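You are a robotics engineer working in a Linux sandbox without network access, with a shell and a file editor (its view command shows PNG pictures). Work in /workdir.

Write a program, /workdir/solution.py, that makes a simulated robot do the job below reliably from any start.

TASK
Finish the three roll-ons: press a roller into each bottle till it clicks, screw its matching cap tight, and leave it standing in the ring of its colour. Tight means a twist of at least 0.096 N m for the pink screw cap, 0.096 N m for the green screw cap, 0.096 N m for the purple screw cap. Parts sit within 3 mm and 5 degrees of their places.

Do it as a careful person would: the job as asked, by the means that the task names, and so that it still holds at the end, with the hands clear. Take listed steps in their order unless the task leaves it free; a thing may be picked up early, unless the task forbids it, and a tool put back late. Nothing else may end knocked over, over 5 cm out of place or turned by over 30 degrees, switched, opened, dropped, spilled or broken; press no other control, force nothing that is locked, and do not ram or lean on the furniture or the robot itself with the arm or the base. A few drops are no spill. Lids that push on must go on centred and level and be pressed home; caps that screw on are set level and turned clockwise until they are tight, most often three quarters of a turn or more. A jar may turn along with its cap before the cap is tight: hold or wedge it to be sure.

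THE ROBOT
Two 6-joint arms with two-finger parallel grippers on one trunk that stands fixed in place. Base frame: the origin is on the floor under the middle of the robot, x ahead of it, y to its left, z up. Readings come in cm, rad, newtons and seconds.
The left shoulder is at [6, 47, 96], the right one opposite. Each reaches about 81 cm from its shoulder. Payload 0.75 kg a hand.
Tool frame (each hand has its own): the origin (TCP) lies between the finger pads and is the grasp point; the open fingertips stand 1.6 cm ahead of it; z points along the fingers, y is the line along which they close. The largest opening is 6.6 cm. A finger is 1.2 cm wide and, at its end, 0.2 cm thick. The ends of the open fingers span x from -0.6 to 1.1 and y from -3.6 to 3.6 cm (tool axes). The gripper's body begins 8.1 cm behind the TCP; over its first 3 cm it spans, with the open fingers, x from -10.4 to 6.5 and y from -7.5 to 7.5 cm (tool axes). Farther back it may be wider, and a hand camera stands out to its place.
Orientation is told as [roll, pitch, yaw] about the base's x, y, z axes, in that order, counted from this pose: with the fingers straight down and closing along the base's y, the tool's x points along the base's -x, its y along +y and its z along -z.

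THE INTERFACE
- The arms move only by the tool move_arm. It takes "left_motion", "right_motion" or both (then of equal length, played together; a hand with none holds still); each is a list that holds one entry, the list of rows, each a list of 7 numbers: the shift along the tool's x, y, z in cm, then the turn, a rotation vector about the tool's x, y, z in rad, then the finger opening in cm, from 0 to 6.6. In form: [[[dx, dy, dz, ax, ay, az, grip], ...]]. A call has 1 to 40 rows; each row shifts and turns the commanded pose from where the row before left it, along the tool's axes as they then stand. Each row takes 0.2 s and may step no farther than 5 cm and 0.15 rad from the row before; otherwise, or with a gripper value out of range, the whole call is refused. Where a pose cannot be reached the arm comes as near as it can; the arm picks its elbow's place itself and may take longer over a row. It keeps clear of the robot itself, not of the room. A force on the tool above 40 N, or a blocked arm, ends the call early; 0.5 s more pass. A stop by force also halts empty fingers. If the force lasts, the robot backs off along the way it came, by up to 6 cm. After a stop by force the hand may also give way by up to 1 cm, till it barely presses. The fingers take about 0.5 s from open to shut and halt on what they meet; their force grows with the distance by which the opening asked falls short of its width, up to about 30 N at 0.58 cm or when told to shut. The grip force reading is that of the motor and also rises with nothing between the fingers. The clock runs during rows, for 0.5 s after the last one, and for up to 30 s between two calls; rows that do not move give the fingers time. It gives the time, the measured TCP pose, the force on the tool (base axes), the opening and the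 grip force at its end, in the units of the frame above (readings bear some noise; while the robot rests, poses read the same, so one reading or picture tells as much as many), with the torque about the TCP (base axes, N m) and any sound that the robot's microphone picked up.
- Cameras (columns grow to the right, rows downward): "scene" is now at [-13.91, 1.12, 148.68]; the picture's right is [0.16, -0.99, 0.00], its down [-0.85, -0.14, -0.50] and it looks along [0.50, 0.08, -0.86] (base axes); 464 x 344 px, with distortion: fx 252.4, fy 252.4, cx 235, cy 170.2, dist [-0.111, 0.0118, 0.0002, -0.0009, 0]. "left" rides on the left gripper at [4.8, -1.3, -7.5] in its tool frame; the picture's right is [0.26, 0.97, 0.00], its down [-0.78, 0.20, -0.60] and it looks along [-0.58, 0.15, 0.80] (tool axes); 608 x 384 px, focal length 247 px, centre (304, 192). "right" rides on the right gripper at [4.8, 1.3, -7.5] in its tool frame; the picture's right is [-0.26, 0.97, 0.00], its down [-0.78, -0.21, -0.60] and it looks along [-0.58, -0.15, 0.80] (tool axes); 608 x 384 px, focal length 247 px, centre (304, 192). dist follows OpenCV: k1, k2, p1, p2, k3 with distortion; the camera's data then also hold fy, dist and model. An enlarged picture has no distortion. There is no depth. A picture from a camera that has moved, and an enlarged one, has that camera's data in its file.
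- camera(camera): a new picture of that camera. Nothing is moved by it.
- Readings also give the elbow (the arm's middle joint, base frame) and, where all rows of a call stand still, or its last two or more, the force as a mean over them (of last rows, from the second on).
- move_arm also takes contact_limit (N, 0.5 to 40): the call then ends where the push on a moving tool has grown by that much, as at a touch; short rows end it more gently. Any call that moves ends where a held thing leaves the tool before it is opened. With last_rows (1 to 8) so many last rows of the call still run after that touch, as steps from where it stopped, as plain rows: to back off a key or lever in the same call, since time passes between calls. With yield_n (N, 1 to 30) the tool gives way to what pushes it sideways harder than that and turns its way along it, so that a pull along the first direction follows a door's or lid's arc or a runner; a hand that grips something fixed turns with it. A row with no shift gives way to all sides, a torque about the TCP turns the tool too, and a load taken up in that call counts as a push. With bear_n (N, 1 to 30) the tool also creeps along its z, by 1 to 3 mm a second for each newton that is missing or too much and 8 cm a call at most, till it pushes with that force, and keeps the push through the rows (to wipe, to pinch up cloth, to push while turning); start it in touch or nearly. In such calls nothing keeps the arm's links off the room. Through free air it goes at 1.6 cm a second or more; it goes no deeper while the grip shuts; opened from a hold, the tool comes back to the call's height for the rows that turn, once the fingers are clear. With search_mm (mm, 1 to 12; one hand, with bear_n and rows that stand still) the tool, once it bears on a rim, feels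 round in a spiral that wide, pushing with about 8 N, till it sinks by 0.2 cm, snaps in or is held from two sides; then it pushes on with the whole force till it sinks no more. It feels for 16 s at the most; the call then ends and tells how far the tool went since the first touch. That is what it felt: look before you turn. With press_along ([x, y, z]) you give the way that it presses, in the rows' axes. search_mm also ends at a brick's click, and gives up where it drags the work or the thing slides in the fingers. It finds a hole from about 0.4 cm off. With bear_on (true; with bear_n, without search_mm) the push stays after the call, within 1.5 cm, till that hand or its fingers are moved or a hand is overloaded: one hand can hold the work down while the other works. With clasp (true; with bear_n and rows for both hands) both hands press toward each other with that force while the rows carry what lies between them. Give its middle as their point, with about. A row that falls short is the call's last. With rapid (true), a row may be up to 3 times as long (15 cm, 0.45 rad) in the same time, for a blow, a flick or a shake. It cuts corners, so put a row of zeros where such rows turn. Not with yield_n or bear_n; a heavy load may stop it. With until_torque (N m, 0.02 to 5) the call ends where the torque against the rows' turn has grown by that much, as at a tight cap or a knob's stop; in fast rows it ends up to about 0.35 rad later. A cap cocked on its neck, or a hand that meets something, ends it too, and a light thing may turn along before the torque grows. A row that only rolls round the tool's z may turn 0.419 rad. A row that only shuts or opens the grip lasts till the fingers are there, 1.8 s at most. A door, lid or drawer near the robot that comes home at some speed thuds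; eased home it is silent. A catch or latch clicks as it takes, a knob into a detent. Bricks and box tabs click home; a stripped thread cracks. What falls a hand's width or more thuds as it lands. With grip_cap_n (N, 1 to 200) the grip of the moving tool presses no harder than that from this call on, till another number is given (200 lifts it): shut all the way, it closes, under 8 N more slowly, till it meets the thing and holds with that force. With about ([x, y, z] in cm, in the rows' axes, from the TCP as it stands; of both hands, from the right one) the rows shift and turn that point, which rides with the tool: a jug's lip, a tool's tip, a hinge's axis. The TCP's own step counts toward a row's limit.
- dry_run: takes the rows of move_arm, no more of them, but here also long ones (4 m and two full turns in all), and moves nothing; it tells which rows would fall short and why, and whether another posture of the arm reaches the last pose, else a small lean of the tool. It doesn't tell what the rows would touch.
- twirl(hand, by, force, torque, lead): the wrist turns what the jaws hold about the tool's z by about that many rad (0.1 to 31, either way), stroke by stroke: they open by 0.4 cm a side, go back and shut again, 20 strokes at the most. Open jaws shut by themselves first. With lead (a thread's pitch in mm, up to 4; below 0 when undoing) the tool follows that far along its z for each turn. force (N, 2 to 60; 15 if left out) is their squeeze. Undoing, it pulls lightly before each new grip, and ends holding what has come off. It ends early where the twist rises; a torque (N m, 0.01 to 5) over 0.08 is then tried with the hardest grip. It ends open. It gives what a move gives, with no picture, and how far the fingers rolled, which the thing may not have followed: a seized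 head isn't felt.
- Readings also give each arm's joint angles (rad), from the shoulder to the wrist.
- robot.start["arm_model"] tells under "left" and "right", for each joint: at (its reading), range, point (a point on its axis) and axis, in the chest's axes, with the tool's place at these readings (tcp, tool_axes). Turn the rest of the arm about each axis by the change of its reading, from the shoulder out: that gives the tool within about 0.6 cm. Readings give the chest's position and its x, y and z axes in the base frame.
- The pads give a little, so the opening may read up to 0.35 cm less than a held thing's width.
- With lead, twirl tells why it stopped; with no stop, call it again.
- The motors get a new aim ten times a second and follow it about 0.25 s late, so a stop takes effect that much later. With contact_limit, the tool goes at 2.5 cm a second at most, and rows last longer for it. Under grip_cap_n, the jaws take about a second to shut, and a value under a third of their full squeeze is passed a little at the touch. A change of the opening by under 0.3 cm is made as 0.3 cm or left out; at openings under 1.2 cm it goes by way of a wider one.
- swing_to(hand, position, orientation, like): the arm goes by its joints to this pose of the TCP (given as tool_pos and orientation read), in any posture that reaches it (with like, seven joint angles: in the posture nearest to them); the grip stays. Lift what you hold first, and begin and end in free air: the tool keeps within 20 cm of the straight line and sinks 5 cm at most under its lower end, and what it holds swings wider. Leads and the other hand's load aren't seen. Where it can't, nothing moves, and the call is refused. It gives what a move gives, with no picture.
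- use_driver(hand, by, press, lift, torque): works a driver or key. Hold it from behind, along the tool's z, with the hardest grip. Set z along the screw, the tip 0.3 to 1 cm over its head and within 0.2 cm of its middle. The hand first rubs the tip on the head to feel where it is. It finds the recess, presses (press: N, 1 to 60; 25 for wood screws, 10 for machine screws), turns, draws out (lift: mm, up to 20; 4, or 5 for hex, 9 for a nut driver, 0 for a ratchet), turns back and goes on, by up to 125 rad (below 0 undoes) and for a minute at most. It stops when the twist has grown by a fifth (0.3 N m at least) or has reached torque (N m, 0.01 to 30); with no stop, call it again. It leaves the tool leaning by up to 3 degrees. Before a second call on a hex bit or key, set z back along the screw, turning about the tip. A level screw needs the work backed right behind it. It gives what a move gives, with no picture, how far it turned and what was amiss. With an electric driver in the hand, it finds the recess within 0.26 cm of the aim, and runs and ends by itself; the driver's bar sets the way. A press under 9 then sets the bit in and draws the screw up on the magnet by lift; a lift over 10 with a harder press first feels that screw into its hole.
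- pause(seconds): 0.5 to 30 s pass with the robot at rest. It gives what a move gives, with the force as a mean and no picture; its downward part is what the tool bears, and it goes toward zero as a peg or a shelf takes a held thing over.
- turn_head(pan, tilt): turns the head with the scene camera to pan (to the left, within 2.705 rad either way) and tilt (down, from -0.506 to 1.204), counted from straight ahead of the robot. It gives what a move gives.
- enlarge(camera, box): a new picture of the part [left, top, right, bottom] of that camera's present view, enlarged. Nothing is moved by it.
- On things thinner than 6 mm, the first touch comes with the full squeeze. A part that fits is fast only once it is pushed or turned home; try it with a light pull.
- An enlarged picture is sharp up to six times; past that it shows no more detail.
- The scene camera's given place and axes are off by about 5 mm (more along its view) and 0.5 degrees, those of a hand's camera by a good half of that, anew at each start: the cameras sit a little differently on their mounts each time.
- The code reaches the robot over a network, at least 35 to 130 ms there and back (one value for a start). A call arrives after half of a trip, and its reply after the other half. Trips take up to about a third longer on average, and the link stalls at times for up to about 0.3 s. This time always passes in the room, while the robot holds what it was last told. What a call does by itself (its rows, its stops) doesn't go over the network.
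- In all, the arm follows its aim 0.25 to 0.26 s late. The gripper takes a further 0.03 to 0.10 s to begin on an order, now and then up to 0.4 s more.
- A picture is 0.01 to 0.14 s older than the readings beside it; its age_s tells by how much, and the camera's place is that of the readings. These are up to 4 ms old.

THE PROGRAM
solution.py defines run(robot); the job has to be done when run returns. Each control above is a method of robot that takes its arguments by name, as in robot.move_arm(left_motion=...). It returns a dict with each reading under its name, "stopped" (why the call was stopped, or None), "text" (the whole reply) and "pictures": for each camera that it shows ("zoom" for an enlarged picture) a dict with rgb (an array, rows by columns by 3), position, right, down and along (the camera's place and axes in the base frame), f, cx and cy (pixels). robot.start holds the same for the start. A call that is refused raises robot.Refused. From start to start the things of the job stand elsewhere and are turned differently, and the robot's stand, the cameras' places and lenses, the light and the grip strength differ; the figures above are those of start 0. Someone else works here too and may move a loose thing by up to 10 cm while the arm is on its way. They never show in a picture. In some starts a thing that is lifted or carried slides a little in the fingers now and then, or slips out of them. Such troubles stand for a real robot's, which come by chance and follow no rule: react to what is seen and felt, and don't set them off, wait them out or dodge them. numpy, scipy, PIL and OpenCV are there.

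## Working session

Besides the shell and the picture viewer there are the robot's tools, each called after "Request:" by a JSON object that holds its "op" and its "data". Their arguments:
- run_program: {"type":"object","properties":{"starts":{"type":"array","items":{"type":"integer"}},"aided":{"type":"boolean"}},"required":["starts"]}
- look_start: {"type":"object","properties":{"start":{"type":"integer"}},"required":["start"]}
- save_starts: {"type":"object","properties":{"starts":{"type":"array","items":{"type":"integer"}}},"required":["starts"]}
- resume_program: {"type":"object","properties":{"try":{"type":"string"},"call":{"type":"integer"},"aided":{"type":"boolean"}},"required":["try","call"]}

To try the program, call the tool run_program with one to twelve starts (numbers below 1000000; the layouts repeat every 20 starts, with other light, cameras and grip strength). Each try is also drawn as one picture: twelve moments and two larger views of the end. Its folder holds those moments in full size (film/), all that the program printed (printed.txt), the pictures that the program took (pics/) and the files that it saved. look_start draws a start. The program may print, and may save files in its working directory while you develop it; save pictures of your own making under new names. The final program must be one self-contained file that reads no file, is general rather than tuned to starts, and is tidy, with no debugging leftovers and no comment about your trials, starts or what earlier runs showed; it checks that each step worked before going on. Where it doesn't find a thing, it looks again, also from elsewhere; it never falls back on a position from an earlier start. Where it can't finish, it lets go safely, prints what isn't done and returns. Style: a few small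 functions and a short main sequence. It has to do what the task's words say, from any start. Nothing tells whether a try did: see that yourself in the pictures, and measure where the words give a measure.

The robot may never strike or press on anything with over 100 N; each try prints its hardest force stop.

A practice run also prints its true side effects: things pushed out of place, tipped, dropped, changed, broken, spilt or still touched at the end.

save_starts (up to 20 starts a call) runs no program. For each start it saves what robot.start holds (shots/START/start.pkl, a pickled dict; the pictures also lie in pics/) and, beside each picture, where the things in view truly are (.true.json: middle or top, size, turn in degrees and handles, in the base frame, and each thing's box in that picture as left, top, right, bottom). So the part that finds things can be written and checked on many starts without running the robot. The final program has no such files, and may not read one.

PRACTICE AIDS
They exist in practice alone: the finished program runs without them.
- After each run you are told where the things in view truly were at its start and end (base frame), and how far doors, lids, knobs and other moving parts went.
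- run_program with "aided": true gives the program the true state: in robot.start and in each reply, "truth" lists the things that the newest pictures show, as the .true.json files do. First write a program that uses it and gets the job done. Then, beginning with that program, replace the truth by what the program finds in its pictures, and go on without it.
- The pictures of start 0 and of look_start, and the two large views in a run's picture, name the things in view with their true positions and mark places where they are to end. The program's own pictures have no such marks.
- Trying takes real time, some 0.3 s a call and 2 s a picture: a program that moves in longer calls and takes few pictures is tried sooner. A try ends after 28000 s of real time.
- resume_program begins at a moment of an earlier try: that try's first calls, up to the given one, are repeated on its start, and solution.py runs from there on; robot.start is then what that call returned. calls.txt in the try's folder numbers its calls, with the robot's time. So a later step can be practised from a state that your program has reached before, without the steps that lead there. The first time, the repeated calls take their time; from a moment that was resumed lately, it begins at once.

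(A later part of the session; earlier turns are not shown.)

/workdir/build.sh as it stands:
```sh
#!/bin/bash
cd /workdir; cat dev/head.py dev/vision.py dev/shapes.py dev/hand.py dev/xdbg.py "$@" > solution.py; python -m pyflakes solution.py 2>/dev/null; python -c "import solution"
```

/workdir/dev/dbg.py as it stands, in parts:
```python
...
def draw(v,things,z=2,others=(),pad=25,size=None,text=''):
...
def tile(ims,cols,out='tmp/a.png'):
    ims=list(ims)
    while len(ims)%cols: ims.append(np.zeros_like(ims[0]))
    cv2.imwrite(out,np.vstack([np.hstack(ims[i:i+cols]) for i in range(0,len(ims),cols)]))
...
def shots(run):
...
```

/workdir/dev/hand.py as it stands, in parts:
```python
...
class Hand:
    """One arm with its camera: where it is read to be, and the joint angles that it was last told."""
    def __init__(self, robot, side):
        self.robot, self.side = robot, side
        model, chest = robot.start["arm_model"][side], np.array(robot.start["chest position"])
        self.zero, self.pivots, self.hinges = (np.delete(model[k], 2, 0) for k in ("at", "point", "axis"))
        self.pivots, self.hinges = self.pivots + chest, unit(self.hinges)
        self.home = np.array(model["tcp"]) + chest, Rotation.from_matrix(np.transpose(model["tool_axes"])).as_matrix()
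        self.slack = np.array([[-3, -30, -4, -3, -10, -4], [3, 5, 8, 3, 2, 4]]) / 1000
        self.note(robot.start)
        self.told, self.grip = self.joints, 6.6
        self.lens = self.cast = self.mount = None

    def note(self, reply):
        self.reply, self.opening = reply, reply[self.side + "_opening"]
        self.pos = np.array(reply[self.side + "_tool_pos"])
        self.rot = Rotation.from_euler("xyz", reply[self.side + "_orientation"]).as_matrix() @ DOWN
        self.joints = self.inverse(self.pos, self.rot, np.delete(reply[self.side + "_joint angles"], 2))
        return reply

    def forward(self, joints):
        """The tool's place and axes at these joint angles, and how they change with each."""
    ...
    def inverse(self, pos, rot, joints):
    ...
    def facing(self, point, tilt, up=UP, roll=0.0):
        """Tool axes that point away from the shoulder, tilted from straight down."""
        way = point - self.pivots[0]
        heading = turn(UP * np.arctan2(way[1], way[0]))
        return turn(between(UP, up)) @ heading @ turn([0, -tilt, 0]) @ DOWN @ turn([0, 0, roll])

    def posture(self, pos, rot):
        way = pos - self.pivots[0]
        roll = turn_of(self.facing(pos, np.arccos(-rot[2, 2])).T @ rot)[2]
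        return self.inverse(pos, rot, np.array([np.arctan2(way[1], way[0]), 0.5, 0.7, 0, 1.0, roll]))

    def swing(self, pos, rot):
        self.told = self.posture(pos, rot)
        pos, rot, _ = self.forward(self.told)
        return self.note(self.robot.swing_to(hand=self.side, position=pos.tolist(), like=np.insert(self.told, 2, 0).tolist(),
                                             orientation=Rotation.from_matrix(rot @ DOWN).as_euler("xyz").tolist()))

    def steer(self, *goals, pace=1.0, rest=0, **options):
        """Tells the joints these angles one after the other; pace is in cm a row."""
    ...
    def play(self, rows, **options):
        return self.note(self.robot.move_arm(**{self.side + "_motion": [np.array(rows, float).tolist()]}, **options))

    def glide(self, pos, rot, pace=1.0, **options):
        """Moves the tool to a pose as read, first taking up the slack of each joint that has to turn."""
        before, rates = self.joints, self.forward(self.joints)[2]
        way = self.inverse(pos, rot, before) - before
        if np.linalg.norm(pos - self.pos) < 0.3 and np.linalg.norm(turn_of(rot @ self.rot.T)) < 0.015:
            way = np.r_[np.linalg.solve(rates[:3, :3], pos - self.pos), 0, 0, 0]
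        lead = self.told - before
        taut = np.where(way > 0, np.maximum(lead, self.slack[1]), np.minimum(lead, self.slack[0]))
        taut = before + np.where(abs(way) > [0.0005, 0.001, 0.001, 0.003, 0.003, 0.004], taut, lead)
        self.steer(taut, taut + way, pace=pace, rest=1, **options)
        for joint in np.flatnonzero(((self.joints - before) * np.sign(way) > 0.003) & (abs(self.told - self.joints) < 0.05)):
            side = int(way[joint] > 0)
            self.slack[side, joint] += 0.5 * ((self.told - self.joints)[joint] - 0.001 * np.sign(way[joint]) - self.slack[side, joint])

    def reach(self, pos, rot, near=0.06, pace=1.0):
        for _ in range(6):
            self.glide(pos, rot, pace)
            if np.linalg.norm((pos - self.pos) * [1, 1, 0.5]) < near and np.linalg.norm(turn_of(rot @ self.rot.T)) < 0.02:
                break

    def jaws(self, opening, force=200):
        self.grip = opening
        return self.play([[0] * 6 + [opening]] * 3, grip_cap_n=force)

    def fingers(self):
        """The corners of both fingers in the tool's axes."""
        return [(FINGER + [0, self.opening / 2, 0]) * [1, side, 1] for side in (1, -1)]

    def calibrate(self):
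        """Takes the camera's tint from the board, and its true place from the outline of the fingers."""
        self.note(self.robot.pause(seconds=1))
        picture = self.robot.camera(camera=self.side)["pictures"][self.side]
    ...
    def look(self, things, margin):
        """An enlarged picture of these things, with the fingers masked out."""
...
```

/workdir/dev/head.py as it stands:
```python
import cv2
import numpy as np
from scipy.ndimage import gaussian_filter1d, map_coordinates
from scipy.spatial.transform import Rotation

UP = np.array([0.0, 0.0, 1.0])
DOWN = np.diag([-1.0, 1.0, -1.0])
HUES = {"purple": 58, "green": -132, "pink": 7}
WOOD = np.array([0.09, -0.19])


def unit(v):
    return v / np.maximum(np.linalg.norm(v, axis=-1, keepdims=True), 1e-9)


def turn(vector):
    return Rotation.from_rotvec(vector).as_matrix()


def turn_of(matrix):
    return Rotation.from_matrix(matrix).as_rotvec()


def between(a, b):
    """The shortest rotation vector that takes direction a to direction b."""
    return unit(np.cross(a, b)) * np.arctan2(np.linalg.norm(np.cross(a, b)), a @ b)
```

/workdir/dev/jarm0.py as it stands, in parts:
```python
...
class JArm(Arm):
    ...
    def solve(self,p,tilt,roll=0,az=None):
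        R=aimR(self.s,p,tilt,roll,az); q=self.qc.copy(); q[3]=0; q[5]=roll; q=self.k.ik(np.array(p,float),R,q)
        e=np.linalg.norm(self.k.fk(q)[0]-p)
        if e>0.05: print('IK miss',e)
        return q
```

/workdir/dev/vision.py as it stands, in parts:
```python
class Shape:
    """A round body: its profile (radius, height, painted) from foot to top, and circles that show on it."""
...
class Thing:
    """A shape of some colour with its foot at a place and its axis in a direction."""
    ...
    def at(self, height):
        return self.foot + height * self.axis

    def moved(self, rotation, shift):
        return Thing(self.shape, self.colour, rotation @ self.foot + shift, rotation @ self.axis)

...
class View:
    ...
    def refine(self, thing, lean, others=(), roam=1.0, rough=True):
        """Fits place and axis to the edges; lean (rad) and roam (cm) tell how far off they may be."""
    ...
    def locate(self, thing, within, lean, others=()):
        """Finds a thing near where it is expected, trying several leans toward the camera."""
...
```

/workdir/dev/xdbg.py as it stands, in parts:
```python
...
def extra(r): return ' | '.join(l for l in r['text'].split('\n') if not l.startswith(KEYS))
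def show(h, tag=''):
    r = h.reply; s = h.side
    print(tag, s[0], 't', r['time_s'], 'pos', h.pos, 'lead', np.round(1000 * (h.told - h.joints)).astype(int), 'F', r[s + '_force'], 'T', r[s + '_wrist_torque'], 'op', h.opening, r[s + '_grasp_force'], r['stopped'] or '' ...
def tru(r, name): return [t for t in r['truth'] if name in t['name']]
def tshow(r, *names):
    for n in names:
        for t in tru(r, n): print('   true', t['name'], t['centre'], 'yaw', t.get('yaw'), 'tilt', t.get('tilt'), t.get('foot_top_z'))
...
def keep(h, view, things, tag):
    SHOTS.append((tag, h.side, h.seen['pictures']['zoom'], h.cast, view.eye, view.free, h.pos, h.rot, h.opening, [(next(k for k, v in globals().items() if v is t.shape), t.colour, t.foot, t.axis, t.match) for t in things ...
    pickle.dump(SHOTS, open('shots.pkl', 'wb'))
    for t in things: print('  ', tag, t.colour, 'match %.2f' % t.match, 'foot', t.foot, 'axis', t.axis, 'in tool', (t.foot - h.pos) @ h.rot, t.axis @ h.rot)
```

View /workdir/tmp/a.png

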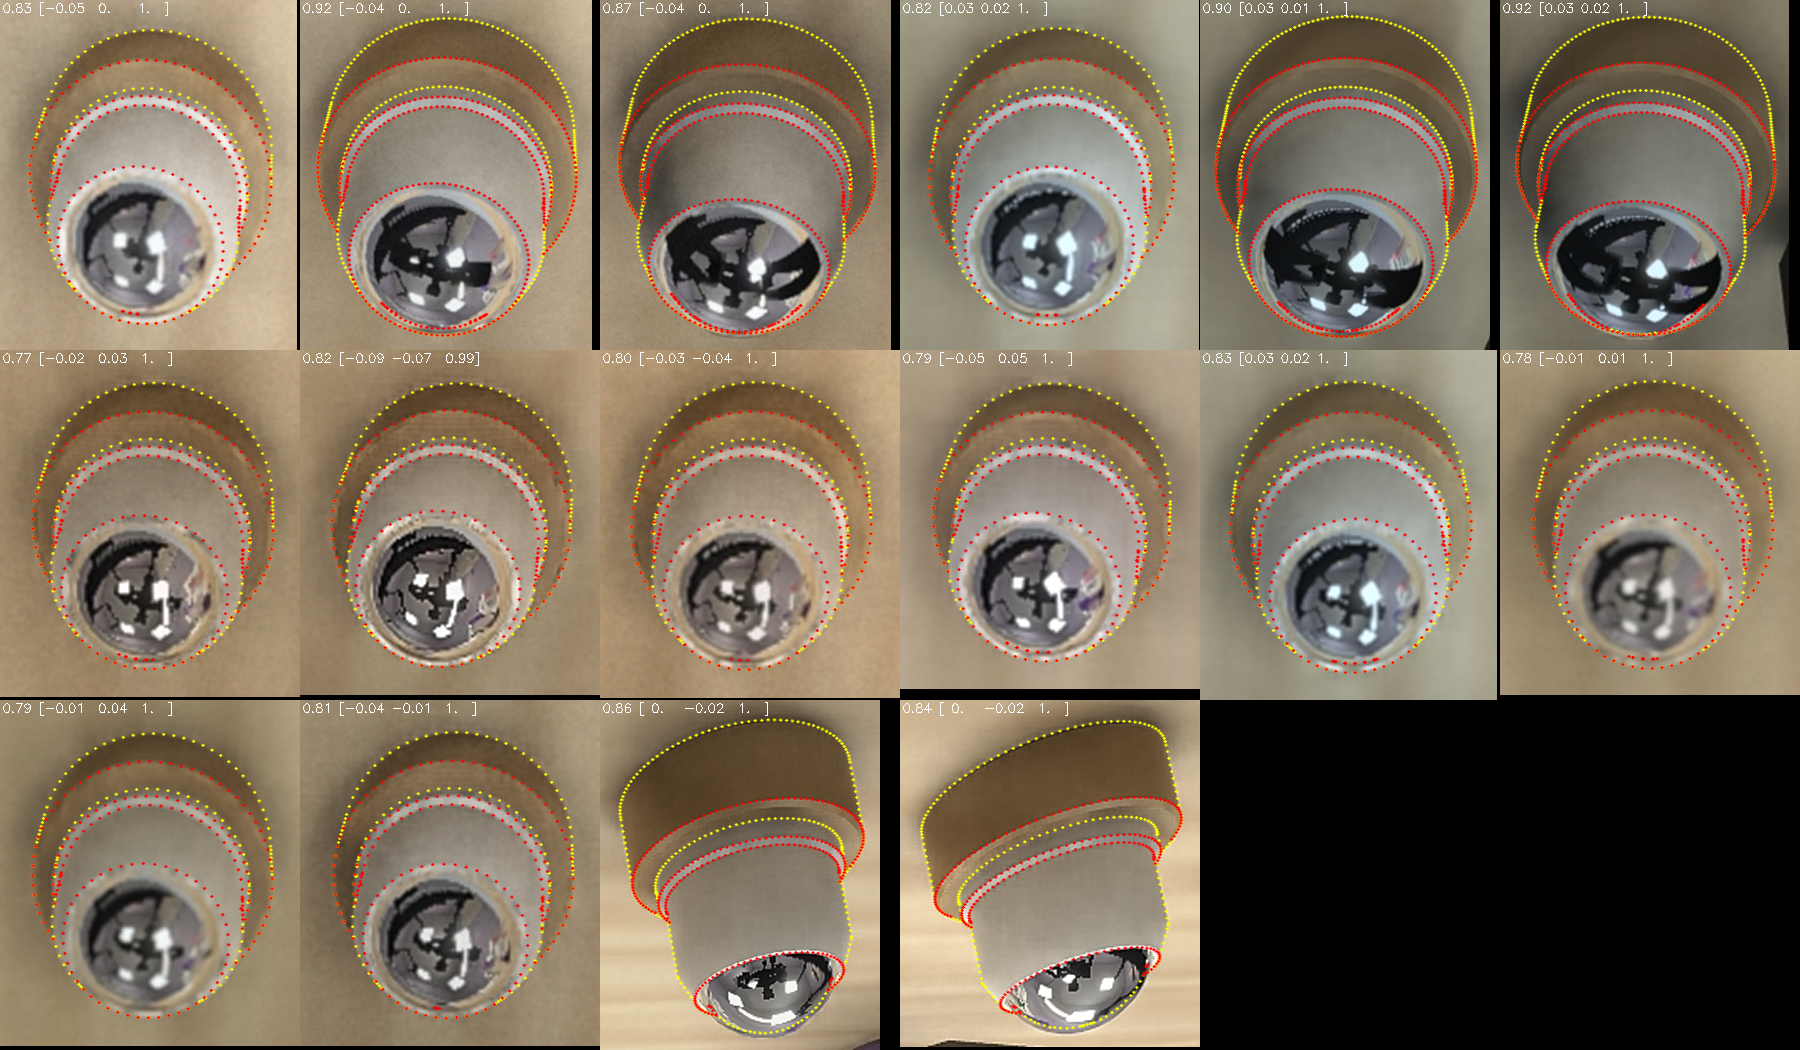

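```bash
cd /workdir; cat > dev/shapes.py <<'E'


BALL = [(0.78 * np.cos(a), 1.76 + 0.78 * np.sin(a), 1) for a in (0.6, 0.8, 1.0, 1.2, 1.4)] + [(0, 2.54, 1)]
HOUSING = [(1.05, 0.7, 1), (1.05, 0.9, 1), (0.975, 0.94, 1), (0.975, 1.71, 1), (0.83, 2.035, 1), (0.72, 2.035, 1)] + BALL
COLLARS = [(1.05, 0.9), (0.975, 0.94), (0.83, 2.035)]
CUPPED = Shape([(0, -0.2, -1), (1.3, -0.2, -1), (1.3, 0.636, -1), (1.244, 0.7, -1)] + HOUSING,
               COLLARS + [(1.3, 0.636), (1.05, 0.7, 0, -1)])
ROLLER = Shape([(0, 0, 1), (0.63, 0, 1), (0.74, 0.15, 1), (0.74, 0.7, 1)] + HOUSING, COLLARS)
BODY = [(0, 0, 1), (1.505, 0, 1), (1.6, 0.1, 1), (1.6, 2.17, 0), (1.6, 5.39, 1), (1.6, 5.95, 1), (1.487, 6.256, 1)]
LABEL = [(1.61, 2.17, 0, 1), (1.61, 5.39, 0, -1)]
BOTTLE = Shape(BODY + [(1.04, 6.41, 1), (1.04, 7.5, 1), (1.055, 7.64, 1), (1.0, 7.68, 1), (0, 7.68, 1)],
               LABEL + [(0.748, 7.615), (1.055, 7.64)], dish=0.14)
CAP = Shape([(0, 0, 1), (1.41, 0, 1), (1.45, 0.045, 1), (1.45, 3.29, 1), (1.297, 3.447, 1), (0, 3.447, 1)], [(1.45, 3.29)])
RING = Shape([(0, 0, 1), (2.45, 0, 1), (2.45, 0.01, 1), (0, 0.01, 1)], [(1.858, 0.02, -1, 0)], flat=True)
E
cat > tmp/t6.py <<'E'
for f in 'head vision shapes dbg calib'.split(): exec(open(f'dev/{f}.py').read())
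S=shots('007_start0'); ims=[]
v,T=S[3]; t=v.locate(T[0],1,.05); print(t.match,(t.foot-v.pos)@v.rot,t.axis@v.rot)
v,T=S[4]; t=v.locate(t,1,.05); held=Thing(ROLLER,'white',t.foot,t.axis).moved(v.rot.T,-v.rot.T@v.pos); print(t.match,held.foot,held.axis);ims.append(draw(v,[t],size=(330,400)))
for v,T in S[5:]:
    t=held.moved(v.rot,v.pos)
    a=v.refine(t,.04,rough=False); b=v.locate(t,.5,.05)
    for t in (a,b): print(t.match,(t.foot-v.pos)@v.rot,t.axis@v.rot,t.doubt)
    ims.append(draw(v,[b],size=(330,400)))
    if len(T)>1: c=v.locate(T[1],1,.03,[b]); print('  rel',b.foot-c.at((b.foot-c.foot)@c.axis),(b.foot-c.foot)@c.axis,c.match)
tile(ims,5)
E
python tmp/t6.py
```

```text
0.8541666666666666 [0.22 0.01 2.51] [-0.18  0.01 -0.98]
0.8021390374331551 [ 0.38 -0.06  2.64] [-0.26  0.05 -0.96]
0.7254901960784313 [ 0.35 -0.03  2.62] [-0.23  0.03 -0.97] [0.01 0.01 0.02 0.01 0.01]
0.8354430379746836 [0.33 0.03 2.65] [-0.22 -0.01 -0.98] [0.01 0.01 0.02 0.01 0.01]
0.7294117647058823 [ 0.36 -0.04  2.63] [-0.24  0.04 -0.97] [0.03 0.02 0.04 0.02 0.01]
0.7942857142857143 [0.33 0.02 2.62] [-0.22 -0.   -0.98] [0.02 0.02 0.03 0.02 0.01]
  rel [0.01 0.2  0.  ] 9.749600722251731 0.7938461538461539
0.7470588235294118 [ 0.36 -0.05  2.62] [-0.24  0.04 -0.97] [0.03 0.02 0.04 0.02 0.01]
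0.8057142857142857 [ 0.35 -0.01  2.63] [-0.23  0.02 -0.97] [0.02 0.02 0.03 0.02 0.01]
  rel [-0.03  0.02 -0.  ] 8.818336622607662 0.7737003058103975
0.7 [ 0.38 -0.06  2.59] [-0.24  0.05 -0.97] [0.02 0.02 0.04 0.02 0.02]
0.7932960893854749 [0.34 0.03 2.62] [-0.22 -0.01 -0.98] [0.02 0.02 0.03 0.02 0.01]
  rel [-0.02  0.03 -0.  ] 8.184537154746469 0.7616099071207431
```

View /workdir/tmp/a.png

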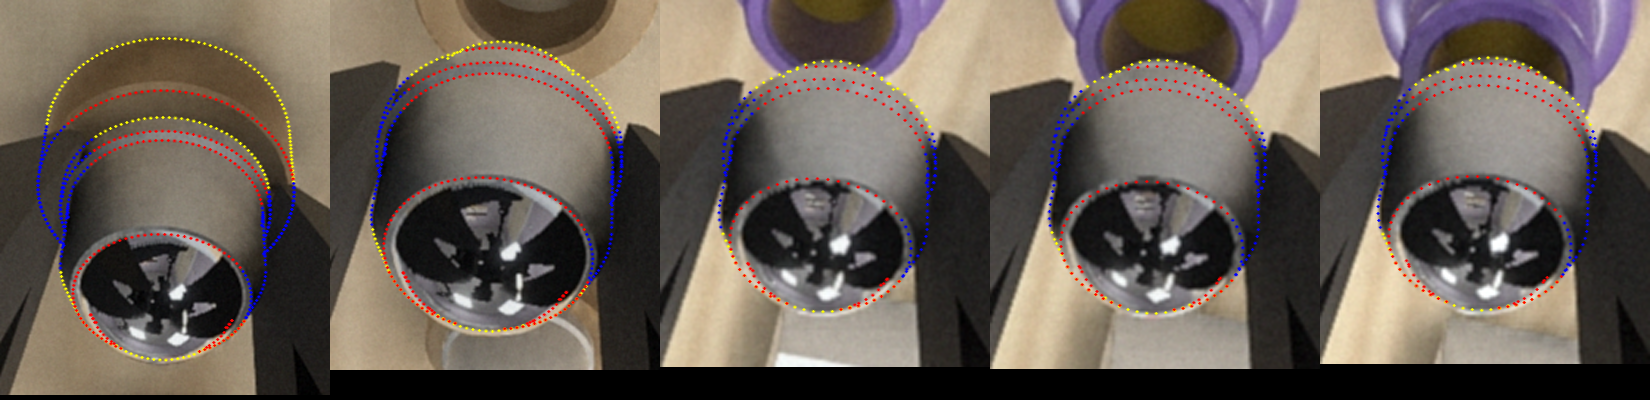

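```bash
cd /workdir; python - <<'E'
s=open('dev/hand.py').read()
a=s.index('    def glide('); b=s.index('    def jaws(')
s=s[:a]+'''    def glide(self, pos, rot, pace=1.0, **options):
        """Moves the tool to a pose as read, first taking up the slack of each joint that has to turn."""
        before, rates = self.joints, self.forward(self.joints)[2]
        way = self.inverse(pos, rot, before) - before
        if np.linalg.norm(pos - self.pos) < 0.4 and np.linalg.norm(turn_of(rot @ self.rot.T)) < 0.015:
            way = np.r_[np.linalg.solve(rates[:3, :3], pos - self.pos), 0, 0, 0]
        lead, asked = self.told - before, abs(way) > [0.0005, 0.001, 0.001, 0.003, 0.003, 0.004]
        taut = np.where(way > 0, np.maximum(lead, self.slack[1]), np.minimum(lead, self.slack[0]))
        taut = before + np.where(asked, taut, lead)
        self.steer(taut, taut + way, pace=pace, rest=1, **options)
        self.learn(way * asked, before)

    def learn(self, way, before):
        """Notes by how much each joint lags when it turns that way."""
        lead = self.told - self.joints
        for joint in np.flatnonzero((way != 0) & (abs(lead - self.slack.mean(0)) < 0.04)):
            side = int(way[joint] > 0)
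            moved = (self.joints - before)[joint] * np.sign(way[joint]) > 0.002
            self.slack[side, joint] += (0.6 if moved else 1.0) * (lead[joint] - self.slack[side, joint])

    def reach(self, pos, rot, near=0.06, height=0.15, pace=1.0):
        """Glides to a pose until the tool is that near across and in height; a miss in height alone is let be."""
        for attempt in range(8):
            miss = pos - self.pos
            if attempt and np.hypot(*miss[:2]) < near and abs(miss[2]) < height and np.linalg.norm(turn_of(rot @ self.rot.T)) < 0.02:
                return True
            self.glide(pos - UP * miss[2] * (attempt and abs(miss[2]) < height / 2), rot, pace)
            TRACE(self, pos, rot)
        return False

'''+s[b:]
s=s.replace('''        self.told = self.posture(pos, rot)
        pos, rot, _ = self.forward(self.told)
        return self.note(self.robot.swing_to(hand=self.side, position=pos.tolist(), like=np.insert(self.told, 2, 0).tolist(),
                                             orientation=Rotation.from_matrix(rot @ DOWN).as_euler("xyz").tolist()))
''','''        before, self.told = self.joints, self.posture(pos, rot)
        pos, rot, _ = self.forward(self.told)
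        self.note(self.robot.swing_to(hand=self.side, position=pos.tolist(), like=np.insert(self.told, 2, 0).tolist(),
                                      orientation=Rotation.from_matrix(rot @ DOWN).as_euler("xyz").tolist()))
        self.learn((self.joints - before) * (abs(self.joints - before) > 0.03), before)
''')
s=s.replace("[[-3, -30, -4, -3, -10, -4], [3, 5, 8, 3, 2, 4]]","[[-3, -40, -8, -3, -8, -4], [3, -4, 4, 3, 0, 4]]")
open('dev/hand.py','w').write(s)
E
cat >> dev/xdbg.py <<'E'
VERB = [1]
def TRACE(h, pos, rot):
    if VERB[0]: print('     miss', h.pos - pos, np.round(1000 * turn_of(h.rot @ rot.T)).astype(int), np.round(1000 * (h.told - h.joints)).astype(int), extra(h.reply)[:200])
E
cat > dev/e7.py <<'E'


def see(h, thing, within, lean, tag='', others=()):
    v = h.look([thing], within); t = v.locate(thing, within, lean, others); keep(h, v, [t], tag); return t

def in_hand(h, t): return t.moved(h.rot.T, -h.rot.T @ h.pos)

def roller_in(robot, L, b, r, colour):
    bottle = Thing(BOTTLE, colour, b); roller = Thing(CUPPED, 'white', r)
    for z in (16, 8): L.swing(r + [0, 0, z], L.facing(r, 0.2))
    if L.mount is None: L.calibrate(); print('mount', L.mount, L.cast)
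    L.jaws(3.8)
    roller = see(L, roller, 2.5, 0.08, 'roller'); tip = np.array([0.3, 0, 1.6])
    for hgt in (3.2, 1.1):
        rot = L.facing(r, 0.2, roller.axis)
        L.reach(roller.at(hgt) - rot @ tip, rot, 0.1, 0.6 if hgt > 3 else 0.12)
        roller = see(L, roller, 0.6, 0.03, 'roller')
    L.jaws(0); show(L, 'shut')
    assert 1.7 < L.opening < 2.15
    held = in_hand(L, Thing(ROLLER, 'white', roller.foot, roller.axis))
    L.glide(L.pos + roller.axis * 3, rot); show(L, 'up')
    held = in_hand(L, see(L, held.moved(L.rot, L.pos), 0.6, 0.05, 'held'))
    L.swing(L.pos + UP * 10, rot); rot = L.facing(b, 0.2)
    L.swing(bottle.at(7.68 + 4) - rot @ held.foot, rot)
    bottle = see(L, bottle, 2.5, 0.1, 'bottle', [held.moved(L.rot, L.pos)])
    for hgt in (1.5, 0.5):
        rot = turn(between(L.rot @ held.axis, bottle.axis)) @ L.rot
        L.reach(bottle.at(7.68 + hgt) - rot @ held.foot, rot, 0.08, 0.4)
        t = held.moved(L.rot, L.pos); v = L.look([t, bottle], 0.6); t = v.locate(t, 0.5, 0.05); bottle = v.locate(bottle, 1, 0.03, [t]); keep(L, v, [t, bottle], 'over')
        held = in_hand(L, t)
    L.reach(bottle.at(7.68 + 0.25) - rot @ held.foot, rot, 0.05, 0.15)
    t = held.moved(L.rot, L.pos); v = L.look([t, bottle], 0.6); t = v.locate(t, 0.5, 0.05); bottle = v.locate(bottle, 1, 0.03, [t]); keep(L, v, [t, bottle], 'over')
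    print('rel', t.foot - bottle.at((t.foot - bottle.foot) @ bottle.axis), (t.foot - bottle.foot) @ bottle.axis); tshow(L.seen, 'bottle', 'roller'); show(L, 'before')
    return bottle, held

def run(robot):
    L = Hand(robot, 'left'); R = Hand(robot, 'right')
    for h, p in ((L, [28, 42, 103]), (R, [28, -48, 103])): h.swing(np.array(p, float), h.facing(np.array(p, float), 0))
    robot.turn_head(pan=-0.1, tilt=0.83)
    T = robot.camera(camera='scene')
    b = np.array(tru(T, 'lavender')[0]['centre'][:2] + [74.9]); r = np.array(sorted(t['centre'] for t in tru(T, 'roller'))[0][:2] + [75.1])
    bottle, held = roller_in(robot, L, b, r, 'purple')
    for f in (6, 12, 20, 28):
        L.play([[0] * 6 + [0]] * 8, bear_n=f, press_along=(-bottle.axis @ L.rot).tolist()); show(L, 'bear %d' % f)
        t = held.moved(L.rot, L.pos); v = L.look([t, bottle], 0.6); t = v.locate(t, 0.5, 0.05); bottle2 = v.locate(bottle, 1, 0.03, [t]); keep(L, v, [t, bottle2], 'press')
        print('rel', t.foot - bottle2.at((t.foot - bottle2.foot) @ bottle2.axis), (t.foot - bottle2.foot) @ bottle2.axis); tshow(L.seen, 'lavender'); tshow({'truth': [x for x in L.seen['truth'] if x['centre'][2] > 80]}, 'roller')
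        if 'click' in L.reply['text']: break
E
./build.sh dev/e7.py
```

```text
(no output)
```

Request:
{"op": "run_program", "data": {"starts": [0,12], "aided": true}}

```text
start 0: the program ran to its end; ended at 50 s after 42 calls; force stops 0; side effects: roller is still touched; bottle purple is still touched; picture: runs/010_start0/film.png
truly, at the start (base frame, cm): counter stand middle [56.5, -4.4, 76.2], turned -47.0 degrees; rose bottle middle [40.4, 16.8, 78.7], turned -47.0 degrees; mint bottle middle [48.2, 8.3, 78.7], turned -47.0 degrees; lavender bottle middle [39.5, 8.2, 78.7], turned -47.0 degrees; roller middle [30.0, 5.2, 76.4], turned -47.0 degrees; pink screw cap middle [64.0, -28.1, 76.6], turned -47.0 degrees; roller middle [33.7, 1.1, 76.4], turned -47.0 degrees; green screw cap middle [73.4, -22.8, 76.6], turned -47.0 degrees; roller middle [37.5, -2.9, 76.4], turned -47.0 degrees; purple screw cap middle [64.0, -19.2, 76.6], turned -47.0 degrees; roll-on kit board middle [53.9, -6.8, 74.9], turned -47.0 degrees
truly, at the end (base frame, cm): counter stand middle [56.5, -4.4, 76.2], turned -47.0 degrees; rose bottle middle [40.4, 16.8, 78.7], turned -47.0 degrees; mint bottle middle [48.2, 8.3, 78.7], turned -47.0 degrees; lavender bottle middle [40.3, 7.3, 79.0], turned -48.0 degrees; roller middle [41.0, 6.5, 83.2], turned -38.0 degrees; pink screw cap middle [64.0, -28.1, 76.6], turned -47.0 degrees; roller middle [33.7, 1.1, 76.4], turned -47.0 degrees; green screw cap middle [73.4, -22.8, 76.6], turned -47.0 degrees; roller middle [37.5, -2.9, 76.4], turned -47.0 degrees; purple screw cap middle [64.0, -19.2, 76.6], turned -47.0 degrees; roll-on kit board middle [53.9, -6.8, 74.9], turned -47.0 degrees; roll-on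 leaflet middle [81.0, 14.6, 87.3], turned -48.0 degrees
4.2] yaw -38.0 tilt 1 [82.9, 85.5]
   true roller [33.7, 1.1, 76.4] yaw -47.0 tilt 0 [75.1, 77.6]
   true roller [37.5, -2.9, 76.4] yaw -47.0 tilt 0 [75.1, 77.6]
before l t 38.3 pos [39.4   7.68 85.43] lead [ 3 -6 -9 -1 -4 -1] F [-4.3, 5.6, -0.5] T [-0.02, -0.05, 0.02] op 1.92 29.9  
bear 6 l t 41.2 pos [39.74  7.2  84.56] lead [  2 -26 -10  -1  38  -2] F [0.1, 1.6, 10.5] T [0.07, 0.13, 0.04] op 1.92 30.0  
   press white match 0.79 foot [39.9   7.22 81.83] axis [-0.04 -0.03  1.  ] in tool [0.54 0.03 2.68] [-0.22 -0.01 -0.98]
   press purple match 0.65 foot [39.8   7.68 74.84] axis [-0.01 -0.05  1.  ] in tool [ 2.51 -0.01  9.41] [-0.25  0.   -0.97]
rel [ 0.14 -0.13 -0.01] 7.0110411074443935
   true lavender bottle [39.7, 8.0, 78.8] yaw -47.0 tilt 4 [74.9, 82.8]
   true roller [39.9, 7.8, 83.4] yaw -38.0 tilt 2 [82.1, 84.7]
bear 12 l t 44.1 pos [39.86  7.02 84.54] lead [  2 -26 -11   0  53  -2] F [-0.4, -0.2, 13.7] T [0.14, 0.21, 0.03] op 1.92 29.5  
   press white match 0.78 foot [40.01  7.05 81.86] axis [-0.03 -0.05  1.  ] in tool [0.57 0.03 2.66] [-0.25 -0.01 -0.97]
   press purple match 0.65 foot [40.04  7.53 74.8 ] axis [-0.03 -0.05  1.  ] in tool [2.56 0.11 9.45] [-0.26 -0.02 -0.97]
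rel [ 0.15 -0.12 -0.  ] 7.075518691287468
   true lavender bottle [39.8, 7.9, 78.9] yaw -47.0 tilt 5 [74.9, 82.8]
   true roller [40.0, 7.6, 83.4] yaw -38.0 tilt 3 [82.0, 84.7]
bear 20 l t 47.0 pos [40.18  6.66 84.47] lead [  3 -28 -16  -1  87  -2] F [-0.5, -1.0, 21.0] T [0.12, 0.22, 0.05] op 1.92 30.7  heard: snap
   press white match 0.77 foot [40.34  6.67 81.77] axis [ 0.02 -0.1   1.  ] in tool [0.62 0.03 2.64] [-0.34 -0.01 -0.94]
   press purple match 0.49 foot [40.1   7.18 74.29] axis [-0.03 -0.01  1.  ] in tool [ 3.11 -0.06  9.71] [-0.25  0.01 -0.97]
rel [ 0.43 -0.44  0.01] 7.476677058671143
   true lavender bottle [40.0, 7.7, 78.9] yaw -47.0 tilt 9 [74.8, 83.0]
   true roller [40.4, 7.1, 83.3] yaw -38.0 tilt 9 [81.8, 84.7]
bear 28 l t 49.9 pos [40.66  6.03 84.43] lead [  3 -31 -22   1 140  -5] F [0.4, -0.8, 29.0] T [0.13, 0.23, 0.07] op 1.92 30.0  
   press white match 0.61 foot [41.06  5.75 81.75] axis [-0.07  0.01  1.  ] in tool [0.37 0.03 2.71] [-0.25 -0.01 -0.97]
   press purple match 0.51 foot [40.12  6.99 75.03] axis [-0.03  0.01  1.  ] in tool [ 3.89 -0.07  8.63] [-0.28  0.01 -0.96]
rel [ 1.14 -1.31  0.05] 6.669866080224716
   true lavender bottle [40.3, 7.3, 79.0] yaw -48.0 tilt 15 [74.8, 83.1]
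   true roller [41.0, 6.5, 83.2] yaw -38.0 tilt 15 [81.7, 84.8]

start 12: the program ran to its end; ended at 52 s after 45 calls; force stops 0; side effects: roller is still touched; bottle purple is still touched; picture: runs/010_start12/film.png
truly, at the start (base frame, cm): counter stand middle [56.0, -3.4, 76.2], turned -45.0 degrees; rose bottle middle [39.0, 17.1, 78.7], turned -45.0 degrees; mint bottle middle [47.2, 9.0, 78.7], turned -45.0 degrees; lavender bottle middle [38.5, 8.5, 78.7], turned -45.0 degrees; roller middle [29.1, 5.1, 76.4], turned -45.0 degrees; pink screw cap middle [64.5, -26.7, 76.6], turned -45.0 degrees; roller middle [33.0, 1.2, 76.4], turned -45.0 degrees; green screw cap middle [73.7, -21.1, 76.6], turned -45.0 degrees; roller middle [36.9, -2.7, 76.4], turned -45.0 degrees; purple screw cap middle [64.1, -17.9, 76.6], turned -45.0 degrees; roll-on kit board middle [53.5, -5.9, 74.9], turned -45.0 degrees; roll-on leaflet middle [71.2, 23.5, 87.3], turned -40.0 degrees
truly, at the end (base frame, cm): counter stand middle [56.0, -3.4, 76.2], turned -45.0 degrees; rose bottle middle [39.0, 17.1, 78.7], turned -45.0 degrees; mint bottle middle [47.2, 9.0, 78.7], turned -45.0 degrees; lavender bottle middle [39.0, 7.9, 78.9], turned -50.0 degrees; roller middle [39.4, 7.3, 83.3], turned -38.0 degrees; pink screw cap middle [64.5, -26.7, 76.6], turned -45.0 degrees; roller middle [33.0, 1.2, 76.4], turned -45.0 degrees; green screw cap middle [73.7, -21.1, 76.6], turned -45.0 degrees; roller middle [36.9, -2.7, 76.4], turned -45.0 degrees; purple screw cap middle [64.1, -17.9, 76.6], turned -45.0 degrees; roll-on kit board middle [53.5, -5.9, 74.9], turned -45.0 degrees; roll-on leaflet middle [71.2, 23.5, 87.3], turned -40.0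 degrees
true roller [38.3, 8.6, 84.1] yaw -33.0 tilt 2 [82.8, 85.4]
   true roller [33.0, 1.2, 76.4] yaw -45.0 tilt 0 [75.1, 77.6]
   true roller [36.9, -2.7, 76.4] yaw -45.0 tilt 0 [75.1, 77.6]
before l t 40.2 pos [38.36  9.14 85.38] lead [-3 -6  0  3 -1 -4] F [0.0, 0.0, 2.1] T [0.01, 0.01, -0.01] op 1.9 24.7  
bear 6 l t 43.0 pos [38.46  9.05 85.25] lead [-2 -7 -5  0 15  1] F [-2.1, 1.0, 9.7] T [-0.02, -0.08, -0.01] op 1.9 25.5  
   press white match 0.79 foot [38.49  8.91 82.56] axis [ 0.05 -0.01  1.  ] in tool [0.49 0.04 2.62] [-0.27 -0.01 -0.96]
   press purple match 0.81 foot [38.17  8.77 74.92] axis [ 0.06 -0.    1.  ] in tool [ 2.35  0.03 10.03] [-0.27  0.   -0.96]
rel [-0.14  0.15  0.01] 7.64379028944891
   true lavender bottle [38.5, 8.4, 78.8] yaw -45.0 tilt 1 [74.9, 82.7]
   true roller [38.4, 8.5, 83.9] yaw -33.0 tilt 0 [82.6, 85.2]
bear 12 l t 45.9 pos [38.67  8.88 84.56] lead [ -1 -19 -12  -2  49   1] F [-2.2, 1.5, 15.6] T [0.09, 0.09, 0.01] op 1.9 24.9  
   press white match 0.81 foot [38.7   8.73 81.92] axis [ 0.04 -0.01  1.  ] in tool [0.5  0.06 2.61] [-0.28 -0.02 -0.96]
   press purple match 0.84 foot [38.24  8.81 74.94] axis [ 0.06 -0.01  1.  ] in tool [2.57 0.05 9.29] [-0.28 -0.   -0.96]
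rel [ 0.08 -0.03 -0.  ] 6.99356114186275
   true lavender bottle [38.6, 8.4, 78.8] yaw -45.0 tilt 2 [74.9, 82.7]
   true roller [38.6, 8.3, 83.3] yaw -33.0 tilt 1 [82.0, 84.6]
bear 20 l t 48.7 pos [38.94  8.59 84.51] lead [ -1 -22 -14  -3  74   5] F [-0.8, 2.7, 22.6] T [0.26, 0.15, -0.05] op 1.9 24.8  heard: snap
   press white match 0.78 foot [38.99  8.41 81.9 ] axis [ 0.05 -0.01  1.  ] in tool [0.48 0.04 2.56] [-0.31 -0.01 -0.95]
   press purple match 0.78 foot [38.31  8.74 74.98] axis [ 0.08 -0.03  1.  ] in tool [2.99 0.02 9.06] [-0.34  0.   -0.94]
rel [ 0.1  -0.09 -0.01] 6.965192661155315
   true lavender bottle [38.7, 8.2, 78.8] yaw -45.0 tilt 4 [74.9, 82.8]
   true roller [38.9, 8.0, 83.2] yaw -34.0 tilt 4 [81.9, 84.6]
bear 28 l t 51.5 pos [39.38  8.09 84.49] lead [ -2 -23 -22  -5 124   8] F [0.1, 1.3, 29.0] T [0.23, 0.03, -0.02] op 1.94 25.3  
   press white match 0.51 foot [39.83  7.6  81.96] axis [-0.03  0.08  1.  ] in tool [0.11 0.15 2.59] [-0.22 -0.01 -0.98]
   press purple match 0.46 foot [38.77  8.45 75.15] axis [0.03 0.   1.  ] in tool [3.46 0.15 8.68] [-0.32 -0.02 -0.95]
rel [ 0.89 -0.88 -0.02] 6.828415857798121
   true lavender bottle [39.0, 7.9, 78.9] yaw -50.0 tilt 9 [74.8, 83.0]
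   true roller [39.4, 7.3, 83.3] yaw -38.0 tilt 9 [81.8, 84.7]
```

```bash
cd /workdir; grep -v "true " runs/010_start0/printed.txt | head -40; python - <<'E'
s=open('dev/e7.py').read()
a=s.index("    for f in (6, 12, 20, 28):")
s=s[:a]+'''    C = 1 / np.array([43, 265, 227, 20, 37, 20.])
    up = bottle.axis; rot = L.rot; pos = bottle.at(6.98) - rot @ held.foot; hold = L.inverse(pos, rot, L.joints); J = L.forward(hold)[2]
    fix = L.told - L.joints; log = []
    for f in (0, 4, 8, 12, 16, 20, 24, 28, 28):
        tau = (J[:3] + np.cross(J[3:].T, rot @ held.at(1.3)).T).T @ (-up * f) / 100
        L.steer(hold + C * tau + fix, pace=0.3, rest=1); show(L, 'f %d' % f)
        miss = np.r_[pos - L.pos, turn_of(rot @ L.rot.T)]; print('    miss', miss[:3], miss[3:] * 1000, 'tau', tau, 'read', (J * np.array([.01] * 3 + [1] * 3)[:, None]).T @ np.r_[L.reply['left_force'], L.reply['left_wrist_torque']])
        miss[:3] -= up * (miss[:3] @ up); fix = fix + np.linalg.solve(J, miss)
        r = robot.camera(camera='left'); tshow(r, 'lavender')
'''
open('dev/e7.py','w').write(s)
E
sed -i 's/^VERB = \[1\]/VERB = [0]/' dev/xdbg.py; ./build.sh dev/e7.py
```

```text
mount [-0.19  0.28  0.27] [0.   0.02]
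   roller white match 0.81 foot [30.11  4.75 74.77] axis [-0.05 -0.    1.  ] in tool [ 0.79 -0.2   7.94] [-0.17 -0.04 -0.99]
     miss [-0.06 -0.02 -0.09] [4 5 0] [ 4 -4  4 -8 -8  8] 
   roller white match 0.91 foot [29.88  4.57 74.81] axis [-0.04  0.    1.  ] in tool [ 0.8  -0.17  4.6 ] [-0.19  0.01 -0.98]
     miss [-0.    0.11 -0.19] [-1  3  6] [-1 -5 -2 -1 -2  7] 
     miss [-0.11  0.02 -0.18] [-1  1  9] [  1 -34  -3   6  -2  -6] 
     miss [-0.07  0.02 -0.15] [-4  0  7] [ -3 -36  -5   3   2   0] 
     miss [-0.1   0.07 -0.17] [0 2 9] [ -4 -39  -4   3  -2  -3] 
     miss [ 0.11 -0.14  0.02] [-10   0  11] [ -2 -41 -10  -1   1   1] 
     miss [-0.07  0.06 -0.15] [-5  1 12] [  1 -44  -4   3   5  -5] 
     miss [-0.07 -0.02 -0.04] [-4  3 11] [ -3 -46  -7  -1  -3  -1] 
   roller white match 0.87 foot [29.79  4.54 74.84] axis [-0.04  0.    1.  ] in tool [ 0.48 -0.01  2.65] [-0.2  -0.   -0.98]
shut l t 23.8 pos [29.73  4.57 77.6 ] lead [ -4 -44  -8   2  -3  -3] F [1.0, -2.0, -0.4] T [0.05, 0.09, 0.01] op 1.92 29.9  
up l t 25.9 pos [29.49  4.61 80.65] lead [ -2 -44 -10   8  -2  -8] F [0.8, -0.8, -3.5] T [0.04, -0.03, -0.05] op 1.92 29.9  
   held white match 0.86 foot [29.58  4.61 77.96] axis [-0.03 -0.05  1.  ] in tool [0.56 0.04 2.72] [-0.24 -0.02 -0.97]
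   bottle purple match 0.71 foot [39.96  8.05 74.71] axis [-0.04 -0.02  1.  ] in tool [ 1.77  0.35 13.99] [-0.17 -0.04 -0.98]
     miss [0.25 0.12 0.05] [ 0 -1  4] [ 4 -5  2 -5 -6  7] 
     miss [-0.04  0.04 -0.15] [ 6 -4  1] [  1 -46  -2   4  -1  -3] 
   over white match 0.79 foot [39.55  7.84 83.84] axis [-0.05  0.02  1.  ] in tool [0.54 0.   2.66] [-0.2  -0.   -0.98]
   over purple match 0.80 foot [39.7   7.84 74.73] axis [-0.03 -0.02  1.  ] in tool [ 2.72 -0.09 11.5 ] [-0.24 -0.01 -0.97]
     miss [ 0.1  -0.05  0.09] [ 0 -3  5] [ 1 -5 -9 -2 -1 -1] 
     miss [0.04 0.02 0.1 ] [ 2 -1  5] [  2 -47   1  -2  -3   0] 
   over white match 0.76 foot [39.46  7.77 82.99] axis [-0.03 -0.04  1.  ] in tool [0.55 0.03 2.69] [-0.22 -0.01 -0.97]
   over purple match 0.73 foot [39.75  7.88 74.75] axis [-0.04 -0.02  1.  ] in tool [ 2.16 -0.   10.78] [-0.2   0.   -0.98]
     miss [ 0.02 -0.02  0.02] [7 3 5] [ 2 -6 -7 -2 -6  0] 
   over white match 0.73 foot [39.49  7.78 82.66] axis [-0.01 -0.07  1.  ] in tool [0.58 0.03 2.71] [-0.25 -0.01 -0.97]
   over purple match 0.79 foot [39.77  7.89 74.74] axis [-0.04 -0.02  1.  ] in tool [ 2.08  0.01 10.49] [-0.19 -0.   -0.98]
rel [0.01 0.04 0.  ] 7.92612355718688
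before l t 38.3 pos [39.4   7.68 85.43] lead [ 3 -6 -9 -1 -4 -1] F [-4.3, 5.6, -0.5] T [-0.02, -0.05, 0.02] op 1.92 29.9  
bear 6 l t 41.2 pos [39.74  7.2  84.56] lead [  2 -26 -10  -1  38  -2] F [0.1, 1.6, 10.5] T [0.07, 0.13, 0.04] op 1.92 30.0  
   press white match 0.79 foot [39.9   7.22 81.83] axis [-0.04 -0.03  1.  ] in tool [0.54 0.03 2.68] [-0.22 -0.01 -0.98]
   press purple match 0.65 foot [39.8   7.68 74.84] axis [-0.01 -0.05  1.  ] in tool [ 2.51 -0.01  9.41] [-0.25  0.   -0.97]
rel [ 0.14 -0.13 -0.01] 7.0110411074443935
bear 12 l t 44.1 pos [39.86  7.02 84.54] lead [  2 -26 -11   0  53  -2] F [-0.4, -0.2, 13.7] T [0.14, 0.21, 0.03] op 1.92 29.5  
   press white match 0.78 foot [40.01  7.05 81.86] axis [-0.03 -0.05  1.  ] in tool [0.57 0.03 2.66] [-0.25 -0.01 -0.97]
   press purple match 0.65 foot [40.04  7.53 74.8 ] axis [-0.03 -0.05  1.  ] in tool [2.56 0.11 9.45] [-0.26 -0.02 -0.97]
rel [ 0.15 -0.12 -0.  ] 7.075518691287468
bear 20 l t 47.0 pos [40.18  6.66 84.47] lead [  3 -28 -16  -1  87  -2] F [-0.5, -1.0, 21.0] T [0.12, 0.22, 0.05] op 1.92 30.7  heard: snap
   press white match 0.77 foot [40.34  6.67 81.77] axis [ 0.02 -0.1   1.  ] in tool [0.62 0.03 2.64] [-0.34 -0.01 -0.94]
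   press purple match 0.49 foot [40.1   7.18 74.29] axis [-0.03 -0.01  1.  ] in tool [ 3.11 -0.06  9.71] [-0.25  0.01 -0.97]
```

Request:
{"op": "run_program", "data": {"starts": [0], "aided": true}}

```text
start 0: the program ran to its end; ended at 54 s after 53 calls; force stops 0; side effects: roller is still touched; bottle purple is still touched; picture: runs/011_start0/film.png
truly, at the start (base frame, cm): counter stand middle [56.5, -4.4, 76.2], turned -47.0 degrees; rose bottle middle [40.4, 16.8, 78.7], turned -47.0 degrees; mint bottle middle [48.2, 8.3, 78.7], turned -47.0 degrees; lavender bottle middle [39.5, 8.2, 78.7], turned -47.0 degrees; roller middle [30.0, 5.2, 76.4], turned -47.0 degrees; pink screw cap middle [64.0, -28.1, 76.6], turned -47.0 degrees; roller middle [33.7, 1.1, 76.4], turned -47.0 degrees; green screw cap middle [73.4, -22.8, 76.6], turned -47.0 degrees; roller middle [37.5, -2.9, 76.4], turned -47.0 degrees; purple screw cap middle [64.0, -19.2, 76.6], turned -47.0 degrees; roll-on kit board middle [53.9, -6.8, 74.9], turned -47.0 degrees
truly, at the end (base frame, cm): counter stand middle [56.5, -4.4, 76.2], turned -47.0 degrees; rose bottle middle [40.4, 16.8, 78.7], turned -47.0 degrees; mint bottle middle [48.2, 8.3, 78.7], turned -47.0 degrees; lavender bottle middle [39.4, 8.3, 78.7], turned -48.0 degrees; roller middle [39.3, 8.4, 83.2], turned -37.0 degrees; pink screw cap middle [64.0, -28.1, 76.6], turned -47.0 degrees; roller middle [33.7, 1.1, 76.4], turned -47.0 degrees; green screw cap middle [73.4, -22.8, 76.6], turned -47.0 degrees; roller middle [37.4, -2.9, 76.4], turned -47.0 degrees; purple screw cap middle [64.0, -19.2, 76.6], turned -47.0 degrees; roll-on kit board middle [53.9, -6.8, 74.9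], turned -47.0 degrees; roll-on leaflet middle [81.0, 14.6, 87.3], turned -48.0 degrees
1.27  0.91  3.34] tau [-0.07  2.06  1.23 -0.01  0.19 -0.  ] read [ 0.2  -4.28 -3.13  0.07 -0.77  0.04]
   true lavender bottle [39.4, 8.2, 78.8] yaw -48.0 tilt 0 [74.9, 82.6]
f 8 l t 44.9 pos [39.28  7.83 84.35] lead [-1 14  9 -2  9  2] F [-0.3, -0.4, 14.0] T [-0.13, -0.09, 0.02] op 1.92 30.5  
    miss [-0.02 -0.11  0.01] [ 0.4  -4.07 -1.43] tau [-0.15  4.11  2.46 -0.03  0.38 -0.  ] read [ 0.23 -7.38 -4.53  0.07 -0.87  0.02]
   true lavender bottle [39.4, 8.2, 78.8] yaw -48.0 tilt 1 [74.9, 82.6]
f 12 l t 46.4 pos [39.28  7.88 84.3 ] lead [-1 22 13 -2 11  5] F [3.5, -3.1, 13.1] T [-0.17, -0.09, 0.02] op 1.92 30.4  heard: snap
    miss [-0.02 -0.16  0.06] [-4.29 -1.71  1.34] tau [-0.22  6.17  3.68 -0.04  0.58 -0.  ] read [-0.36 -7.47 -5.82 -0.08 -1.72  0.03]
   true lavender bottle [39.4, 8.3, 78.8] yaw -48.0 tilt 2 [74.9, 82.7]
f 16 l t 47.9 pos [39.23  7.96 84.25] lead [-1 30 17  0  7  0] F [-0.2, 0.1, 20.0] T [-0.18, -0.16, 0.01] op 1.92 29.8  
    miss [ 0.03 -0.24  0.11] [-8.06 -5.01 -5.65] tau [-0.29  8.22  4.91 -0.05  0.77 -0.  ] read [  0.04 -10.51  -6.36  -0.03  -1.18   0.01]
   true lavender bottle [39.4, 8.3, 78.8] yaw -48.0 tilt 2 [74.9, 82.7]
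f 20 l t 49.5 pos [39.26  7.87 84.22] lead [-1 38 21  1  8 -6] F [2.2, -3.2, 24.6] T [0.17, 0.13, 0.0] op 1.92 29.9  
    miss [-0.   -0.15  0.14] [-3.65 -2.46 -5.41] tau [-0.37 10.28  6.14 -0.07  0.96 -0.  ] read [  0.2  -12.9   -8.72  -0.01  -1.74  -0.  ]
   true lavender bottle [39.4, 8.3, 78.8] yaw -48.0 tilt 1 [74.9, 82.7]
f 24 l t 51.0 pos [39.24  7.82 84.17] lead [-2 47 22  1 16 -7] F [0.3, -2.1, 30.7] T [-0.14, -0.15, 0.02] op 1.92 29.9  
    miss [ 0.02 -0.1   0.19] [ 0.   -0.56 -2.17] tau [-0.44 12.34  7.37 -0.08  1.15 -0.  ] read [  0.56 -16.21 -10.31   0.09  -2.06   0.02]
   true lavender bottle [39.4, 8.3, 78.7] yaw -48.0 tilt 1 [74.9, 82.6]
f 28 l t 52.5 pos [39.22  7.84 84.17] lead [-3 57 24 -1 20 -6] F [4.5, -6.0, 35.1] T [0.12, 0.05, 0.01] op 1.92 30.0  
    miss [ 0.04 -0.12  0.19] [-1.51 -1.87 -0.17] tau [-0.51 14.39  8.59 -0.1   1.35 -0.  ] read [  0.22 -18.81 -13.3   -0.05  -3.05  -0.  ]
   true lavender bottle [39.4, 8.3, 78.7] yaw -48.0 tilt 1 [74.9, 82.6]
f 28 l t 53.6 pos [39.22  7.85 84.17] lead [-2 60 20 -1 20 -7] F [1.3, -3.1, 33.6] T [-0.01, -0.01, 0.06] op 1.92 29.7  
    miss [ 0.04 -0.13  0.19] [-1.51 -1.87 -2.17] tau [-0.51 14.39  8.59 -0.1   1.35 -0.  ] read [  0.46 -17.68 -11.51   0.1   -2.28   0.06]
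   true lavender bottle [39.4, 8.3, 78.7] yaw -48.0 tilt 1 [74.9, 82.6]
```

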